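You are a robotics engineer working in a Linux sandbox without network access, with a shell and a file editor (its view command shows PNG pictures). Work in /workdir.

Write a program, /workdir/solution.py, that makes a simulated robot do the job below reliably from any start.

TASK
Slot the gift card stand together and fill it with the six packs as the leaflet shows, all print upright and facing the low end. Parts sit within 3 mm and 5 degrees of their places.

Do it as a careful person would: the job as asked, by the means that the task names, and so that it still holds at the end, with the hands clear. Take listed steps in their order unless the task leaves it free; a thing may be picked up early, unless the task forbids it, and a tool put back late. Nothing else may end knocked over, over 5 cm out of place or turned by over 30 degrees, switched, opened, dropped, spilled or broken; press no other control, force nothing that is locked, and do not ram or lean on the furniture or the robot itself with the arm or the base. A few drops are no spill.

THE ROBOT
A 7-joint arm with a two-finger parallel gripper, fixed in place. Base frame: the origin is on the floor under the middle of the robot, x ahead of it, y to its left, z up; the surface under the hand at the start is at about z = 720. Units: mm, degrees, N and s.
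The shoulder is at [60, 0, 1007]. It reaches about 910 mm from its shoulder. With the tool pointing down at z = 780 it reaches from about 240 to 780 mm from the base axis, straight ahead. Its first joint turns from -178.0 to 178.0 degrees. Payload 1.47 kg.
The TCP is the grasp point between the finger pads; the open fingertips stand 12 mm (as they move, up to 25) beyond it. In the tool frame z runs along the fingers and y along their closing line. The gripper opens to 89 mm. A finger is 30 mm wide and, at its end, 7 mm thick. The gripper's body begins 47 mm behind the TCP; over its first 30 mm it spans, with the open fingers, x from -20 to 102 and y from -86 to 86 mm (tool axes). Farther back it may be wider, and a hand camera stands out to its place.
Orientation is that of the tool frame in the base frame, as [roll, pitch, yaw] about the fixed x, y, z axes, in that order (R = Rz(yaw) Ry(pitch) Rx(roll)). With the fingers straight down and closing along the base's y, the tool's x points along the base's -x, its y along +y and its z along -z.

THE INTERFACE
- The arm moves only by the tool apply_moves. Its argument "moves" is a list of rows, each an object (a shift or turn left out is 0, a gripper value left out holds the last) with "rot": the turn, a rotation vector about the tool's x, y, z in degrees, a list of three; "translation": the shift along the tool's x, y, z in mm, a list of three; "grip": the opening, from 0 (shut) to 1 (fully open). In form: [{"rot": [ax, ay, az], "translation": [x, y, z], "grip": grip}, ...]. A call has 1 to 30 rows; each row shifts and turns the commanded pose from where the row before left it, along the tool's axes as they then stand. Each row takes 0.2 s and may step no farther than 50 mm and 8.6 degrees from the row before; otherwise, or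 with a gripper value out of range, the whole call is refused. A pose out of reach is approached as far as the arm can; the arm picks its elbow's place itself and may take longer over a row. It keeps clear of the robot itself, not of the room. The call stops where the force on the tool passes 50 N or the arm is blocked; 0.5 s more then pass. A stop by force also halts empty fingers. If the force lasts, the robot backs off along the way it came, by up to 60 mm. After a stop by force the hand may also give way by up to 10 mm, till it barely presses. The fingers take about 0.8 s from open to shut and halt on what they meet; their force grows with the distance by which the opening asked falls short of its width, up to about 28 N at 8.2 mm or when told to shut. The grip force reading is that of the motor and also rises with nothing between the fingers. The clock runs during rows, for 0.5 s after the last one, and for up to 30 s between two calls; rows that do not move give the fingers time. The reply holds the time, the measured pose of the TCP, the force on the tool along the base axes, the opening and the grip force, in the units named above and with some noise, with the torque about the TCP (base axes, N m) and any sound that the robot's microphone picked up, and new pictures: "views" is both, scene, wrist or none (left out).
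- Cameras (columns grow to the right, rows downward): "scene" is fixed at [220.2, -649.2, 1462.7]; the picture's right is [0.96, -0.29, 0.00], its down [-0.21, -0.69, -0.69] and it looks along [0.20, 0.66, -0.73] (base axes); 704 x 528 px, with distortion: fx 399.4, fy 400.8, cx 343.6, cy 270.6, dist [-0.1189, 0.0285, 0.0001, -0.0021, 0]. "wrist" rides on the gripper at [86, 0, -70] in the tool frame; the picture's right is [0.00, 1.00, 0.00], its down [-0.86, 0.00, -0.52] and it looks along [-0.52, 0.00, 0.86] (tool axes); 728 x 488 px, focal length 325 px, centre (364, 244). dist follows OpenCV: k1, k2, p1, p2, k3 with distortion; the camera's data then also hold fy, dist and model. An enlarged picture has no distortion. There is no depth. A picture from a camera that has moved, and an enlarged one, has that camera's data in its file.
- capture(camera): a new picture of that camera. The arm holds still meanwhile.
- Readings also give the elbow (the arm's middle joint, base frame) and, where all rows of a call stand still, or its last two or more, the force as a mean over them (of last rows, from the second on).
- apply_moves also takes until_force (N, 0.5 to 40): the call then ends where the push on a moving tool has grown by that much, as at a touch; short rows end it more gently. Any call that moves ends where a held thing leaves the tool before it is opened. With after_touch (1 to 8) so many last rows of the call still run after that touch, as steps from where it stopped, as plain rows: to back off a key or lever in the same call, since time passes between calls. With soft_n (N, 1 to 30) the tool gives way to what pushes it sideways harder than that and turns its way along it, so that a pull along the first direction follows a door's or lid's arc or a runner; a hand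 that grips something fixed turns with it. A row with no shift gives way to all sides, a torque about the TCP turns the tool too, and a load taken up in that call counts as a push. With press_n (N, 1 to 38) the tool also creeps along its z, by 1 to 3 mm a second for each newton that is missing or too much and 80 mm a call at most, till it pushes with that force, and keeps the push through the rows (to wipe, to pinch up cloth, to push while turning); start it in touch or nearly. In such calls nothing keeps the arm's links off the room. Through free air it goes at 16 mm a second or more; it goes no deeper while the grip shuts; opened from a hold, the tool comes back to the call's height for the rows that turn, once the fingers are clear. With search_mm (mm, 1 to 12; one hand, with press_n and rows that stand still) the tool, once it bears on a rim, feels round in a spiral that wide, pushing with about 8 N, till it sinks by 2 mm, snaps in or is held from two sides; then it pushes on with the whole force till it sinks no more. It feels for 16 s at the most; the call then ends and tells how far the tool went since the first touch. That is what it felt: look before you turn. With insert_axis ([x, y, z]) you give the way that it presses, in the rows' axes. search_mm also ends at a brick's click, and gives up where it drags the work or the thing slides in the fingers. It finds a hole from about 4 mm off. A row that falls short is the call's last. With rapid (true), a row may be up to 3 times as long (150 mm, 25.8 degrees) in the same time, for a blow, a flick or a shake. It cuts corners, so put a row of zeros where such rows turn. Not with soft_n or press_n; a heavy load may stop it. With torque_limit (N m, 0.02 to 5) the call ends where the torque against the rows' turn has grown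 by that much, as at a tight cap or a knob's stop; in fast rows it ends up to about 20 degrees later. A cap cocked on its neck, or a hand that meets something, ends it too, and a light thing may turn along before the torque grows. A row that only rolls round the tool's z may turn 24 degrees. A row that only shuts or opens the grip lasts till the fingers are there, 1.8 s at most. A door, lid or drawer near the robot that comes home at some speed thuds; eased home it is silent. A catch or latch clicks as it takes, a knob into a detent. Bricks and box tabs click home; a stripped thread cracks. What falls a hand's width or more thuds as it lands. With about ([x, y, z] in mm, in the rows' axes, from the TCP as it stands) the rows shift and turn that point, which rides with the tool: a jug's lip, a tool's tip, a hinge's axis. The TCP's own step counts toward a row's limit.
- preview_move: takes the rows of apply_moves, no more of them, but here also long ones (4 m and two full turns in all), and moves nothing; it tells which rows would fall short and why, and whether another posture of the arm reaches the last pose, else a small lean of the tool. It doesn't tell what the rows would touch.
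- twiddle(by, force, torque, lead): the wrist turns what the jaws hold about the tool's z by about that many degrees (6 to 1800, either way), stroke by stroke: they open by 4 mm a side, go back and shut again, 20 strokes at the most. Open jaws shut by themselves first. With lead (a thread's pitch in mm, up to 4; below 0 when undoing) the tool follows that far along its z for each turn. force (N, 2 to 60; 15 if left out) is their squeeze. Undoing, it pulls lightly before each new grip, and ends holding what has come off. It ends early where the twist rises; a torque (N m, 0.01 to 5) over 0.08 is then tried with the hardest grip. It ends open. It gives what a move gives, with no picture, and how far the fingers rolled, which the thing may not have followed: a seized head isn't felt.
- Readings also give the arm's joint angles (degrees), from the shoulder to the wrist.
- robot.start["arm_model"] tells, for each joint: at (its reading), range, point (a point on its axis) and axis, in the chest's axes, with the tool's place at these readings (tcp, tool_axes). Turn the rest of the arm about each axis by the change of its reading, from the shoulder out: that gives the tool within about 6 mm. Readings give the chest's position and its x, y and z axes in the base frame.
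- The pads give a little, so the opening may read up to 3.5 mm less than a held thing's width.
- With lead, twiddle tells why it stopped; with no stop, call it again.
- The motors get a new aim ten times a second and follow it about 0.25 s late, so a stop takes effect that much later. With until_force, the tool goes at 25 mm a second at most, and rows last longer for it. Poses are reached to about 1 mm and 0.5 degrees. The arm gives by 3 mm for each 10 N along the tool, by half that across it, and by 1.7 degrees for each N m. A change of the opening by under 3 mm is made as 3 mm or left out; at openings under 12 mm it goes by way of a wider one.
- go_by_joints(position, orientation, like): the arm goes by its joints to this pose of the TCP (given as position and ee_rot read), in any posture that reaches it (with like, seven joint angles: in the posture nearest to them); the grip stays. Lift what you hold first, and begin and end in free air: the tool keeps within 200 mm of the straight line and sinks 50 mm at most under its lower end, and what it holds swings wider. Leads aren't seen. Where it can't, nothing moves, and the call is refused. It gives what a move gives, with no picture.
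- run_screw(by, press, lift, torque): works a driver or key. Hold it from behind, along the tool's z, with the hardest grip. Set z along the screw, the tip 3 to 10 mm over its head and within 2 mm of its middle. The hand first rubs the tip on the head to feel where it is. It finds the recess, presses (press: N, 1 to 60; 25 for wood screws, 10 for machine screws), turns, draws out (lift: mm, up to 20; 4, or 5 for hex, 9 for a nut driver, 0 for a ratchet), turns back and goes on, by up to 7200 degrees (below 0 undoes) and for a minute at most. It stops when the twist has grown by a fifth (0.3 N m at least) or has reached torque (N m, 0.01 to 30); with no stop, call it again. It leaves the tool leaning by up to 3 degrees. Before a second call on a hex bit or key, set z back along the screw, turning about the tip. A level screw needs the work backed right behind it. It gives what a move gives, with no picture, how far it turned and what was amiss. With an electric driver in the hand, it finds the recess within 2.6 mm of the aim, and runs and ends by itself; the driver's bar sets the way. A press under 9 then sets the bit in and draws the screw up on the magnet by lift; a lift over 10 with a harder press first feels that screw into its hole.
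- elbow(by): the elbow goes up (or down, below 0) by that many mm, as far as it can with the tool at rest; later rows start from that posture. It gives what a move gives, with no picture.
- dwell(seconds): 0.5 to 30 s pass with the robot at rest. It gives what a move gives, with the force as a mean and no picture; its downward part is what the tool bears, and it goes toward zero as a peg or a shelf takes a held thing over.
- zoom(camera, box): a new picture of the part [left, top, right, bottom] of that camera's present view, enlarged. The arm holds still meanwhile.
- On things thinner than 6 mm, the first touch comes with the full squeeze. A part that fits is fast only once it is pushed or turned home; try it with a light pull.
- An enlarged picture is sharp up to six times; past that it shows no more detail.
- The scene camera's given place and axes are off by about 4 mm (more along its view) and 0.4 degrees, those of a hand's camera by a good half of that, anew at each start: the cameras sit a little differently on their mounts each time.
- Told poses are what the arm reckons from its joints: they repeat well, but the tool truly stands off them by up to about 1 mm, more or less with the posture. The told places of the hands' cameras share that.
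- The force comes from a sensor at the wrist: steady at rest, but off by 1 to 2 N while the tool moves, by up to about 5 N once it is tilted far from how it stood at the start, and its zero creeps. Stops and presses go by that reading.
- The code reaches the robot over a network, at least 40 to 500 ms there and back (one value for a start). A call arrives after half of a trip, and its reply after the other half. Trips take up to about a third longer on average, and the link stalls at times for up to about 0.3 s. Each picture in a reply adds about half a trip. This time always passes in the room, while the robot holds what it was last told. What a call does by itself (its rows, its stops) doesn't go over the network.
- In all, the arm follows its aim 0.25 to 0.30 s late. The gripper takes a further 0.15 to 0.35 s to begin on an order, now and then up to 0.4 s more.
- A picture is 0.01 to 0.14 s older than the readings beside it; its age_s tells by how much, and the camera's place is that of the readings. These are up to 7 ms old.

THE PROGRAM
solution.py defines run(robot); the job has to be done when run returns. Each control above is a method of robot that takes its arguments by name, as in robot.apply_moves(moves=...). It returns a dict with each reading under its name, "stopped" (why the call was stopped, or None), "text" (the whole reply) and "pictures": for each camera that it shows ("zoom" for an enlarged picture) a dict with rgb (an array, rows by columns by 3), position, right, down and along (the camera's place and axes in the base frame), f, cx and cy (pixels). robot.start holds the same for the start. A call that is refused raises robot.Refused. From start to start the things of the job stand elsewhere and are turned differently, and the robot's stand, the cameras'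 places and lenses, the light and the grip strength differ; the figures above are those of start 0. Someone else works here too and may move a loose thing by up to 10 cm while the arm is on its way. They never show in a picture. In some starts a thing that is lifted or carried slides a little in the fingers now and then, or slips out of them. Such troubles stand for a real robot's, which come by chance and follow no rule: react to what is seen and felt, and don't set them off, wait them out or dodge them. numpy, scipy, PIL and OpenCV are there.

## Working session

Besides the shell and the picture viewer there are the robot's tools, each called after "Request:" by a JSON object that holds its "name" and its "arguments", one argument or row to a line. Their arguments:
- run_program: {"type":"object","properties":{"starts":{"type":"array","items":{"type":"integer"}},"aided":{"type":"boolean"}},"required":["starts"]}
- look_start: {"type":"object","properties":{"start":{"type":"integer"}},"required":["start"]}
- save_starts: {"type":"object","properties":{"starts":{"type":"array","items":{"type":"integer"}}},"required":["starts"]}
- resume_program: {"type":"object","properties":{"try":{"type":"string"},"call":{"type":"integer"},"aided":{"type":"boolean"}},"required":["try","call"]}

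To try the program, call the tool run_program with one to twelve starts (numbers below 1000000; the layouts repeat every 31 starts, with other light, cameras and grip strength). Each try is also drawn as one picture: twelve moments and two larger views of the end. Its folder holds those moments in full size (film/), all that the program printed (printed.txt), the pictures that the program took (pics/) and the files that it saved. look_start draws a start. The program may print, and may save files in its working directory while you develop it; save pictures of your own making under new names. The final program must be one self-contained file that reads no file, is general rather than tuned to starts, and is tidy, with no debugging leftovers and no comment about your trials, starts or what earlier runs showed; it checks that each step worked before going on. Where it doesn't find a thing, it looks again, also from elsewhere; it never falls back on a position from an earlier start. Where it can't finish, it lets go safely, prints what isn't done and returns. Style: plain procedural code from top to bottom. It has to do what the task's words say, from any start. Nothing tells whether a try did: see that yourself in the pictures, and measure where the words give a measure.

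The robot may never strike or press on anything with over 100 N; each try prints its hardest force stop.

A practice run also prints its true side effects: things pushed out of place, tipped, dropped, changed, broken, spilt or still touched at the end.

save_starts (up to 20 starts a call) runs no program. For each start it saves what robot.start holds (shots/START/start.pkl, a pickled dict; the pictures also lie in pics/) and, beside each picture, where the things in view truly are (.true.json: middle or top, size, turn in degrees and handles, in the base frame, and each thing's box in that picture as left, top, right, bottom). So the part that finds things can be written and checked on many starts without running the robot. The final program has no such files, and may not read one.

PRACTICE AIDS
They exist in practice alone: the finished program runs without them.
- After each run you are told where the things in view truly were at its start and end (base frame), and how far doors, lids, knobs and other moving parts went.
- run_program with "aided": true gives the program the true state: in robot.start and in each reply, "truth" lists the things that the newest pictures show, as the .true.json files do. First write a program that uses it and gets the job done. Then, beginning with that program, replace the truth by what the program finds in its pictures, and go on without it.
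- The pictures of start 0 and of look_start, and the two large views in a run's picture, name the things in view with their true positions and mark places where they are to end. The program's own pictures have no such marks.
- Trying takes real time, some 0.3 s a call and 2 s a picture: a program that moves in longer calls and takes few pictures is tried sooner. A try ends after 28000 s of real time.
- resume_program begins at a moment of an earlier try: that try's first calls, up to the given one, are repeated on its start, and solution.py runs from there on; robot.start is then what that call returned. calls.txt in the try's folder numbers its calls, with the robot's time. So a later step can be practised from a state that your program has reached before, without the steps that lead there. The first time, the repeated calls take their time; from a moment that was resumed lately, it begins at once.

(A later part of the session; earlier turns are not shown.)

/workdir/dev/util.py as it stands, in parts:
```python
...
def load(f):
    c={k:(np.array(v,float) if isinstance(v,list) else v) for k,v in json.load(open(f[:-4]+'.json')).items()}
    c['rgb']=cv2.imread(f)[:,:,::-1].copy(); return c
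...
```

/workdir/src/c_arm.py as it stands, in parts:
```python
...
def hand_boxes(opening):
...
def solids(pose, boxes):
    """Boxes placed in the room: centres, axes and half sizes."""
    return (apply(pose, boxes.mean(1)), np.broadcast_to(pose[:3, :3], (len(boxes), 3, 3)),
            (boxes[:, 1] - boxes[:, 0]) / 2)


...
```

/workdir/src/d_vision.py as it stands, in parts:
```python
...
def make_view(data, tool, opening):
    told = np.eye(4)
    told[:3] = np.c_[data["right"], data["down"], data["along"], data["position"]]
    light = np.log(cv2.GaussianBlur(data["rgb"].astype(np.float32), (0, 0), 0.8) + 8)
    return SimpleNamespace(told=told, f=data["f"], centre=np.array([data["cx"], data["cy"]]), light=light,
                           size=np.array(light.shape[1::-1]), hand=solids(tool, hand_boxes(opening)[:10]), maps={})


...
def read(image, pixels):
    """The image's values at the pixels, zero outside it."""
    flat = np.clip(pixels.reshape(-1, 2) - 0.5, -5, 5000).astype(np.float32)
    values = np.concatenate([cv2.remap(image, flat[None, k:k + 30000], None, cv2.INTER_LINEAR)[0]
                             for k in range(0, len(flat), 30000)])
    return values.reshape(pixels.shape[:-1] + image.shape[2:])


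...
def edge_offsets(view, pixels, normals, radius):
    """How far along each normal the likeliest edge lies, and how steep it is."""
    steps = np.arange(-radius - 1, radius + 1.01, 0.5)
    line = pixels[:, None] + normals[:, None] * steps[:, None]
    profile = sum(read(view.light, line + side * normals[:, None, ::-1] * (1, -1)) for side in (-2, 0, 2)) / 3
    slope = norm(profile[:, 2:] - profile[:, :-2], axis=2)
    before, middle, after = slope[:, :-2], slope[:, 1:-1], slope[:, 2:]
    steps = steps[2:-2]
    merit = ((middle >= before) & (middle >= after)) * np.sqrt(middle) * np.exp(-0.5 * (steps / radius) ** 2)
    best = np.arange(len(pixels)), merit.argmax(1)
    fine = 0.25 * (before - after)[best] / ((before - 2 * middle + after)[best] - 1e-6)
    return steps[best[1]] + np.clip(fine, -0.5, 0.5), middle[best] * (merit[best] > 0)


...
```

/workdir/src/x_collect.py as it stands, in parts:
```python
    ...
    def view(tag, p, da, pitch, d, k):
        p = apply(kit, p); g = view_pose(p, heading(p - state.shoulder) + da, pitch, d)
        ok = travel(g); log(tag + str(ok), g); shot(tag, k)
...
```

```bash
cd /workdir; cat runs/012_start5/log.txt | cut -c1-200; ls runs/012_start5 runs/012_start5/pics | head -80; cat dev/t5.py; cat dev/fake.py; cat dev/build.py
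```

```text
  12.3 #5 board 0.64
  12.3 #5 base [np.float64(0.6), np.float64(0.77)]
  43.0 #16 mount [0.6 3.5 1.1] [0.21 -0.17 0.02] 5 0.79
  77.2 #30 left side 0.58 [129.0, -38.7, 0.0] [0.1, 0.1, 90.0]
  77.2 #30 right side 0.56 [175.2, -38.6, 0.0] [0.2, 0.2, 89.8]
  77.2 #30 front 0.72 [221.3, -38.7, 0.0] [0.1, -0.1, -90.2]
  77.2 #30 front divider 0.72 [267.4, -38.4, 0.0] [0.1, -0.1, -89.8]
  77.2 #30 back divider 0.67 [313.6, -38.0, -0.0] [0.0, -0.0, -89.9]
  77.2 #30 header 0.69 [359.9, -37.6, -0.0] [0.3, -0.3, -90.0]
  77.2 #30 leaflet 0.64 [-182 268 -3] [-0.1 -0 5.7]
  77.2 #30 purple 0.75
  77.2 #30 teal 0.75
  77.2 #30 orange 0.73
  77.2 #30 green 0.82
  77.2 #30 red 0.69
  77.2 #30 blue 0.76
  77.2 #30 print purple [0 0 nan nan] 2 False
  77.2 #30 purple [-323.4, -104.1, 42.0] [-0.8, 0.2, -57.4]
  77.2 #30 print teal [nan nan 1 0.62] 2 True
  77.2 #30 teal [-178.3, 67.4, 42.0] [0.3, -0.2, 50.4]
  77.2 #30 print orange [0 0 1 0.64] 2 True
  77.2 #30 orange [-212.7, -110.9, 42.5] [-0.4, 0.1, -55.6]
  77.2 #30 print green [0 0 nan nan] 2 False
  77.2 #30 green [-197.1, 171.2, 30.1] [-0.1, -1.6, 168.1]
  77.2 #30 print red [nan nan 1 0.25] 2 True
  77.2 #30 red [-72.3, 107.7, 41.3] [-0.4, -1.0, 62.4]
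  77.2 #30 print blue [0 0 nan nan] 2 False
  77.2 #30 blue [-291.9, 89.4, 41.0] [0.0, 0.9, -83.8]
  77.2 #30 PART left side
  77.2 #30   option 9.43 13.59
 107.9 #35   rack 0.79 [2.22 -1.54 0.03] [-0.84 0.01 -0.42]
 114.2 #38   gripped 4.10 e[-0.0, -0.3, 0.8] r[0.2, 0.1, -0.0]
 114.2 #39   hold 0.79 [-1.33 -0.3 0] [0.2 -0.84 -0.09]
 140.0 #46   hold 0.72 [1.46 0.02 -0.86] [-0 1.14 -0.02]
 140.0 #46   base 0.77 [-0.19 0.74 0.27] [-0 -0.01 0.03]
 140.0 #46   hover e[0.7, 0.6, -0.7] r[-0.9, 0.2, 0.0] F[-0.2, -0.1, -0.3] T[0.0, -0.03, 0.0] w4.1 
 142.1 #48   hold 0.74 [0.18 -0.08 -0.11] [-0.11 -0.14 0.06]
 142.1 #48   base 0.79 [-0.1 -0 -0.21] [-0 -0.01 0]
 142.1 #48   hover e[-0.1, -0.2, 0.1] r[-0.1, -0.1, -0.0] F[0.0, -0.2, -0.1] T[0.02, 0.0, 0.0] w4.1 
 144.7 #49   stage e[0.4, 0.2, 0.0] r[-0.1, -0.2, -0.0] F[0.0, -0.0, -0.4] T[-0.01, -0.0, -0.0] w4.1 
 146.7 #50   down e[-0.3, 0.4, 0.1] r[0.4, 0.1, -0.0] F[-0.1, -0.0, -0.3] T[-0.01, -0.03, 0.02] w4.1 
 146.7 #51   hold 0.72 [-1.43 -0.07 2.05] [-0.2 -0.73 0.01]
 146.7 #51   error [1.5 0.4 2.6]
 148.8 #52   released F[-0.2, 0.0, -0.1] T[-0.01, -0.04, 0.0] w14.0 
 157.5 #57   base 0.80 [0.24 -0.39 -0.24] [-0 -0.01 -0.04]
 157.5 #57   placed left side 0.70 [0.7, 1.0, 1.5] [0.6, -1.3, 0.6]
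 157.5 #57 PART right side
 157.5 #57   option 40.00 13.59
 177.0 #62   rack 0.79 [2.24 -0.76 0.03] [-0.43 0.01 0.02]
 183.0 #65   gripped 4.10 e[0.0, 0.5, 0.4] r[0.3, -0.2, -0.2]
 183.0 #66   hold 0.79 [-0.76 -0.21 0.78] [0.3 -0.5 -0.18]
 188.9 #70   hold 0.70 [-2.02 -0.23 0.5] [-0.01 -2.35 0.12]
 188.9 #70   base 0.78 [0.49 0.63 0.37] [-0 0 -0.05]
 188.9 #70   hover e[-0.7, -3.3, 0.5] r[2.1, -0.0, 0.2] F[-0.1, -0.2, -0.3] T[0.02, 0.0, 0.0] w4.1 
 191.0 #72   hold 0.74 [2.56 0.36 -2.25] [0.02 3 0]
 191.0 #72   base 0.82 [-0.45 0.18 0.17] [-0 0 0.04]
 191.0 #72   hover e[0.5, 2.9, -3.1] r[-2.7, -0.0, 0.2] F[-0.3, -0.2, -0.3] T[0.02, -0.03, 0.0] w4.1 
 193.3 #73   stage e[0.0, -0.3, -0.1] r[-0.2, 0.1, -0.2] F[0.0, -0.1, -0.5] T[0.01, 0.01, 0.0] w4.1 
 195.3 #74   down e[-0.7, 0.1, 0.5] r[-0.2, 0.1, -0.1] F[0.1, 0.0, -0.1] T[0.06, 0.02, 0.01] w4.1 
 195.3 #75   hold 0.75 [0.24 -0.33 -0.15] [-0.05 0.2 0.14]
 195.3 #75   error [0.5 0.4 0.9]
 197.5 #76   released F[0.1, -0.3, -0.1] T[0.03, -0.01, 0.01] w14.0 
 205.3 #81   base 0.80 [0.32 -0.24 -0.47] [-0 0.01 -0.02]
 205.3 #81   placed left side 0.63 [0.6, 1.9, 0.2] [1.0, -0.3, 0.2]
 205.3 #81   placed right side 0.76 [0.1, 0.9, -0.3] [0.4, 0.3, -0.1]
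 205.3 #81 PART header
 205.3 #81   option 40.00 40.00
 212.8 #84   rack 0.76 [1.4 -0.94 0.08] [-0.66 0.01 0.17]
 218.9 #87   gripped 4.10 e[-0.2, 0.3, 0.5] r[0.1, -0.1, 0.3]
 218.9 #88   hold 0.78 [-0.73 0.06 1.49] [0.1 -0.56 -0.13]
 228.5 #92   hold 0.73 [0.67 -0.69 3.24] [-0.08 1.12 -0.04]
 228.5 #92   base 0.75 [-0.58 -0.61 0.27] [-0 0 0.1]
 228.5 #92   hover e[1.8, 0.4, 3.1] r[-0.0, 1.2, 0.1] F[0.0, -0.5, -0.7] T[0.05, -0.02, -0.02] w4.1 
 230.8 #94   hold 0.75 [-2.3 -0.01 1.71] [0.03 -1.4 -0.02]
 230.8 #94   base 0.75 [0.23 -0.23 0.24] [-0 0 0.06]
 230.8 #94   hover e[-3.0, -0.2, 1.7] r[-0.2, -1.6, -0.0] F[-0.3, -0.3, -0.6] T[0.03, -0.06, 0.0] w4.1 
 233.6 #95   stage e[0.1, 0.1, 0.2] r[0.1, 0.0, -0.0] F[-0.1, -0.6, -0.9] T[0.07, -0.02, -0.02] w4.1 
 241.4 #97   down e[-0.9, 0.9, 6.2] r[0.3, -0.2, -0.1] F[-1.3, -1.5, 8.0] T[-0.14, -0.07, -0.03] w4.1 
 241.4 #98   hold 0.77 [3.28 0.11 -0.95] [-0.4 -1.25 -0.02]
 241.4 #98   error [5.9 1.2 6.5]
 249.0 #101   hold 0.76 [1.37 -0.15 3.44] [0.33 6.77 -0.14]
 249.0 #101   base 0.76 [0.48 0.03 0.37] [-0 0 0.01]
 249.0 #101   hover e[1.2, 0.4, 3.6] r[0.1, 6.6, -0.2] F[-0.2, -0.5, -0.7] T[0.04, -0.05, -0.02] w4.1 
 251.2 #103   hold 0.70 [0.74 0.32 -3.37] [-0.01 -3.38 0.14]
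 251.2 #103   base 0.73 [-0.06 0.18 0.02] [-0 0 -0.07]
 251.2 #103   hover e[0.4, -0.6, -3.8] r[0.4, -3.2, -0.0] F[-0.1, -0.4, -0.7] T[0.02, -0.03, 0.0] w4.1 
 253.4 #104   stage e[0.3, -0.2, 0.1] r[-0.1, -0.0, -0.1] F[-0.4, -0.4, -0.7] T[0.04, -0.08, -0.01] w4.1 
 261.3 #106   down e[3.3, 0.5, 4.7] r[0.1, 0.4, 0.3] F[2.2, -0.5, 5.4] T[-0.06, 0.27, 0.02] w4.1 
 261.3 #107   hold 0.76 [0.59 -0.17 -0.83] [-0.09 -0.5 0.05]
 261.3 #107   error [4.2 0.7 4]
 269.0 #110   hold 0.73 [-1.21 -0.23 0.45] [0.12 1.41 -0.01]
 269.0 #110   base 0.74 [-0.24 -0.01 0.01] [-0 0 0.05]
 269.0 #110   hover e[-0.8, 0.2, -0.2] r[0.2, 1.5, -0.1] F[-0.1, -0.3, -0.6] T[0.02, -0.04, -0.02] w4.1 
 271.0 #112   hold 0.74 [-0.68 0.19 -0.17] [0.02 0.15 -0.01]
 271.0 #112   base 0.73 [0.12 0.01 0.08] [-0 0 -0.05]
 271.0 #112   hover e[-0.8, -0.3, 0.5] r[0.0, 0.1, -0.1] F[0.0, -0.4, -1.0] T[0.04, -0.01, -0.02] w4.1 
 273.7 #113   stage e[0.1, 0.1, -0.4] r[-0.1, 0.0, 0.4] F[-0.2, -0.4, -0.9] T[0.04, -0.03, -0.01] w4.1 
 281.5 #115   down e[1.2, 0.7, 4.8] r[0.2, 0.4, 0.0] F[1.9, -1.1, 5.0] T[-0.05, 0.26, 0.03] w4.1 
 281.5 #116   hold 0.77 [1.88 0 1.33] [-0.23 -0.07 0.08]
 281.5 #116   error [3.2 0.8 6.9]
runs/012_start5:
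calls.txt
film
film.png
log.txt
pics
printed.txt
shots.pkl
solution.py

runs/012_start5/pics:
000_scene.json
000_scene.png
000_wrist.json
000_wrist.png
004_zoom.json
004_zoom.png
006_zoom.json
006_zoom.png
009_zoom.json
009_zoom.png
011_zoom.json
011_zoom.png
016_zoom.json
016_zoom.png
018_zoom.json
018_zoom.png
021_zoom.json
021_zoom.png
023_zoom.json
023_zoom.png
026_zoom.json
026_zoom.png
028_zoom.json
028_zoom.png
034_zoom.json
034_zoom.png
037_zoom.json
037_zoom.png
039_zoom.json
039_zoom.png
047_zoom.json
047_zoom.png
052_zoom.json
052_zoom.png
063_zoom.json
063_zoom.png
065_zoom.json
065_zoom.png
069_zoom.json
069_zoom.png
072_zoom.json
072_zoom.png
076_zoom.json
076_zoom.png
083_zoom.json
083_zoom.png
087_zoom.json
087_zoom.png
092_zoom.json
092_zoom.png
094_zoom.json
094_zoom.png
097_zoom.json
097_zoom.png
101_zoom.json
101_zoom.png
104_zoom.json
104_zoom.png
108_zoom.json
108_zoom.png
112_zoom.json
112_zoom.png
117_zoom.json
117_zoom.png
119_zoom.json
119_zoom.png
124_zoom.json
124_zoom.png
127_zoom.json
from off import *
ims=[]
def upd():
    for n,t in world.items():
        if t.kind=='side': m=side_panel()
        elif t.kind in('header','divider','front'): m=cross_panel(t.kind,{'header':152,'divider':64,'front':36}[t.kind],12 if t.kind=='front' else 40)
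        else: continue
        t.edges,t.boxes=m.edges,m.boxes
for grp in ((39,46,48,51),(66,70,72,75),(88,92,94,98,101,103)):
  ref=None
  for n in grp:
    v=restore('012_start5',n); upd(); it=state.held
    if ref is None: ref=it.in_hand.copy()
    it.pose=state.tool@ref; across=np.array([0,1,0],bool); t=time.time()
    before=it.pose
    sc=locate(it,[v],np.r_[6*~across,7*across],np.r_[0.4*across,0.3*~across])
    print(n,round(sc,2),desc(shift(*-it.pivot)@inv(before)@it.pose@shift(*it.pivot)),round(time.time()-t,1))
    if n in (39,70,88,94): im=draw(v,[state.held],2.0); ims.append(im[:,578:878])
show(ims,4)
# kinematic stand-in for quick checks of the planner code
import pickle,numpy as np,json,time
from scipy.spatial.transform import Rotation as Rot
class Refused(Exception): pass
class Robot:
    Refused=Refused
    def __init__(s,n):
        s.start=pickle.load(open(f'/workdir/shots/{n}/start.pkl','rb'))
        th={}
        for c in ('scene','wrist'):
            for t in json.load(open(f'/workdir/shots/{n}/pics/000_{c}.true.json'))['things']: th[(t['name'],tuple(t['centre']))]=t
        s.start['truth']=list(th.values()); s.p=np.array(s.start['position']); s.R=Rot.from_euler('xyz',s.start['ee_rot'],degrees=True).as_matrix(); s.t=0;s.w=89
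    def r(s):
        d=dict(s.start); d.update(position=list(s.p),ee_rot=list(Rot.from_matrix(s.R).as_euler('xyz',degrees=True)),t=round(s.t,1),text='',grip_width=s.w); return d
    def apply_moves(s,moves,**k):
        assert 1<=len(moves)<=30
        for m in moves:
            tr=np.array(m.get('translation',[0,0,0.]));ro=np.array(m.get('rot',[0,0,0.]))
            assert np.linalg.norm(tr)<=50 and np.linalg.norm(ro)<=8.6
            s.p=s.p+s.R@tr; s.R=s.R@Rot.from_rotvec(ro,degrees=True).as_matrix(); s.t+=0.2
            if 'grip' in m: s.w=m['grip']*89
        return s.r()
    def go_by_joints(s,position,orientation,like):
        s.p=np.array(position); s.R=Rot.from_euler('xyz',orientation,degrees=True).as_matrix(); return s.r()
    def capture(s,camera): return s.r()
    def zoom(s,camera,box): return s.r()
import sys
# build.py out part1 part2 ...
out=sys.argv[1]
open(out,'w').write(''.join(open(f).read() for f in sys.argv[2:]).rstrip()+'\n')
```

View /workdir/runs/012_start5/film.png

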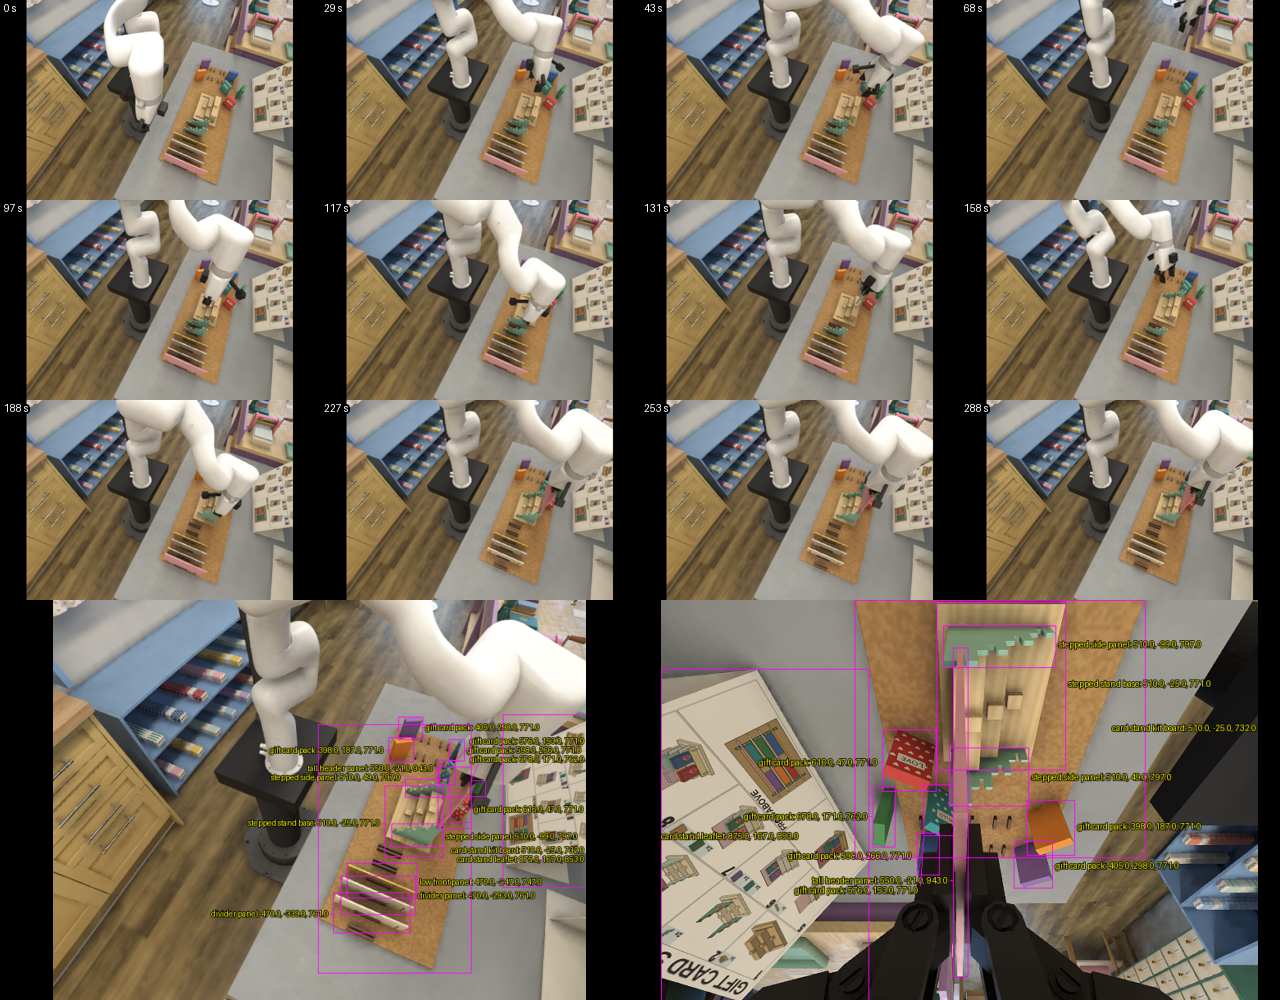

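```bash
cd /workdir; cat > dev/q.py <<'E'
import json,numpy as np
for n in range(34):
    try: c=json.load(open(f'shots/{n}/pics/000_scene.json'))
    except Exception as e: print(n,e); continue
    th=json.load(open(f'shots/{n}/pics/000_scene.true.json'))['things']
    b=[t for t in th if 'base' in t['name']]
    w=json.load(open(f'shots/{n}/pics/000_wrist.json'))
    print(n,np.round(c['position']),round(c['f']),c.get('width'),c.get('height'),b[0]['centre'] if b else None,b[0].get('turn') or b[0].get('yaw') if b else None,round(w['f']),w.get('dist'))
print(c, b)
E
python3 dev/q.py
```

```text
0 [ 220. -649. 1463.] 399 None None None None 325 None
1 [ 220. -499. 1303.] 355 None None None None 325 None
2 [ 220. -499. 1463.] 388 None None [449.0, 343.0, 771.0] -45.0 325 None
3 [ 400.  649. 1303.] 406 None None [510.0, -75.0, 771.0] -90.0 325 None
4 [ 400.  500. 1462.] 387 None None [414.0, 378.0, 771.0] -45.0 325 None
5 [ 400. -500. 1462.] 367 None None [510.0, -25.0, 771.0] -90.0 325 None
6 [ 400. -649. 1463.] 415 None None [555.0, 307.0, 771.0] -45.0 325 None
7 [ 400. -499. 1462.] 402 None None [510.0, -75.0, 771.0] -90.0 325 None
8 [  50. -649. 1463.] 342 None None None None 325 None
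9 [ 401. -499. 1463.] 319 None None None None 325 None
10 [ 400. -499. 1463.] 348 None None None None 325 None
11 [ 401. -499. 1303.] 280 None None [510.0, -75.0, 771.0] -90.0 325 None
12 [ 220. -499. 1303.] 335 None None [510.0, -75.0, 771.0] -90.0 325 None
13 [ 221. -499. 1303.] 352 None None [510.0, -125.0, 771.0] -90.0 325 None
14 [  50. -649. 1463.] 355 None None [520.0, 272.0, 771.0] -45.0 325 None
15 [ 220. -650. 1462.] 330 None None [510.0, -175.0, 771.0] -90.0 325 None
16 [  50. -499. 1303.] 351 None None [510.0, -75.0, 771.0] -90.0 325 None
17 [ 220. -649. 1463.] 312 None None None None 325 None
18 [ 221. -499. 1463.] 358 None None [449.0, 343.0, 771.0] -45.0 325 None
19 [ 221. -500. 1462.] 324 None None None None 325 None
20 [ 400. -500. 1302.] 355 None None [510.0, -175.0, 771.0] -90.0 325 None
21 [ 400. -499. 1463.] 401 None None [484.0, 307.0, 771.0] -45.0 325 None
22 [  51. -649. 1463.] 364 None None [510.0, -175.0, 771.0] -90.0 325 None
23 [ 400.  650. 1462.] 407 None None [520.0, 343.0, 771.0] -45.0 325 None
24 [ 400. -499. 1463.] 386 None None None None 325 None
25 [ 400. -499. 1463.] 404 None None None None 325 None
26 [ 220. -649. 1303.] 428 None None [484.0, 378.0, 771.0] -45.0 325 None
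27 [ 400.  499. 1462.] 316 None None None None 325 None
28 [ 220. -499. 1303.] 289 None None None None 325 None
29 [  51. -649. 1303.] 348 None None [555.0, 237.0, 771.0] -45.0 325 None
30 [ 400. -499. 1463.] 344 None None [484.0, 307.0, 771.0] -45.0 325 None
31 [  51. -650. 1303.] 317 None None [510.0, -175.0, 771.0] -90.0 325 None
32 [ 400.  500. 1462.] 314 None None [449.0, 414.0, 771.0] -45.0 325 None
33 [ 220. -649. 1303.] 388 None None [449.0, 343.0, 771.0] -45.0 325 None
{'position': [219.8, -648.9, 1302.9], 'right': [0.9904, 0.1383, 0.0], 'down': [0.0724, -0.5189, -0.8518], 'along': [-0.1178, 0.8436, -0.5239], 'f': 387.7, 'cx': 343.6, 'cy': 270.6, 'fy': 389.1, 'dist': [-0.1189, 0.0285, 0.0001, -0.0021, 0], 'model': 'radial', 'age_s': 0.077} [{'name': 'stepped stand base', 'centre': [449.0, 343.0, 771.0], 'size': [190.0, 128.0, 84.0], 'yaw': -45.0, 'tilt': 0, 'foot_top_z': [729.0, 813.0], 'box': [430, 232, 505, 289]}]
```

```bash
cd /workdir; python3 - <<'E'
import re
s=open('src/d_vision.py').read()
s=s.replace('''    light = np.log(cv2.GaussianBlur(data["rgb"].astype(np.float32), (0, 0), 0.8) + 8)
    return SimpleNamespace(told=told, f=data["f"], centre=np.array([data["cx"], data["cy"]]), light=light,
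                           size=np.array(light.shape[1::-1]), hand=solids(tool, hand_boxes(opening)[:10]), maps={})
''','''    image = cv2.GaussianBlur(data["rgb"].astype(np.float32), (0, 0), 0.8) + 8
    return SimpleNamespace(told=told, f=data["f"], centre=np.array([data["cx"], data["cy"]]), image=image,
                           light=np.log(image), size=np.array(image.shape[1::-1]), maps={},
                           hand=solids(tool, hand_boxes(opening)[:10]))
''')
s=s.replace('''    profile = sum(read(view.light, line + side * normals[:, None, ::-1] * (1, -1)) for side in (-2, 0, 2)) / 3
    slope = norm(profile[:, 2:] - profile[:, :-2], axis=2)
''','''    profile = sum(read(view.image, line + side * normals[:, None, ::-1] * (1, -1)) for side in (-2, 0, 2))
    slope = norm((profile[:, 2:] - profile[:, :-2]) / (profile.mean(1, keepdims=True) + 1), axis=2)
''')
open('src/d_vision.py','w').write(s)
E
cd dev; python3 t5.py
```

```text
39 0.75 [-0.04, -0.39, -0.13, 0.38, 0.25, -0.13] 0.3
46 0.73 [-0.25, -0.22, 0.47, 0.09, 0.06, -0.13] 0.2
48 0.72 [0.81, -0.26, -1.23, 0.04, 0.66, -0.03] 0.2
51 0.75 [0.13, -0.39, -0.58, -0.1, 0.48, -0.0] 0.2
66 0.78 [0.11, -0.17, -0.43, 0.36, 0.18, -0.17] 0.2
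70 0.73 [0.56, -0.45, -1.57, 0.26, 0.7, -0.13] 0.3
72 0.73 [-0.11, -0.15, -0.08, 0.21, 0.43, -0.13] 0.3
75 0.73 [0.26, -0.4, -0.52, 0.17, 0.42, 0.03] 0.3
88 0.72 [-1.01, 0.13, 0.97, 0.11, -0.54, -0.18] 0.2
92 0.6 [-1.14, -0.67, 1.9, 0.01, 0.44, -0.14] 0.2
94 0.73 [-2.43, -0.64, 0.24, 0.02, -0.08, -0.18] 0.2
98 0.7 [-0.67, -0.59, 1.41, -0.37, -0.45, -0.16] 0.2
101 0.62 [-2.35, -0.4, 0.22, -0.47, -0.12, 0.21] 0.2
103 0.76 [-0.97, -0.33, 0.74, -0.03, -0.46, -0.26] 0.2
```

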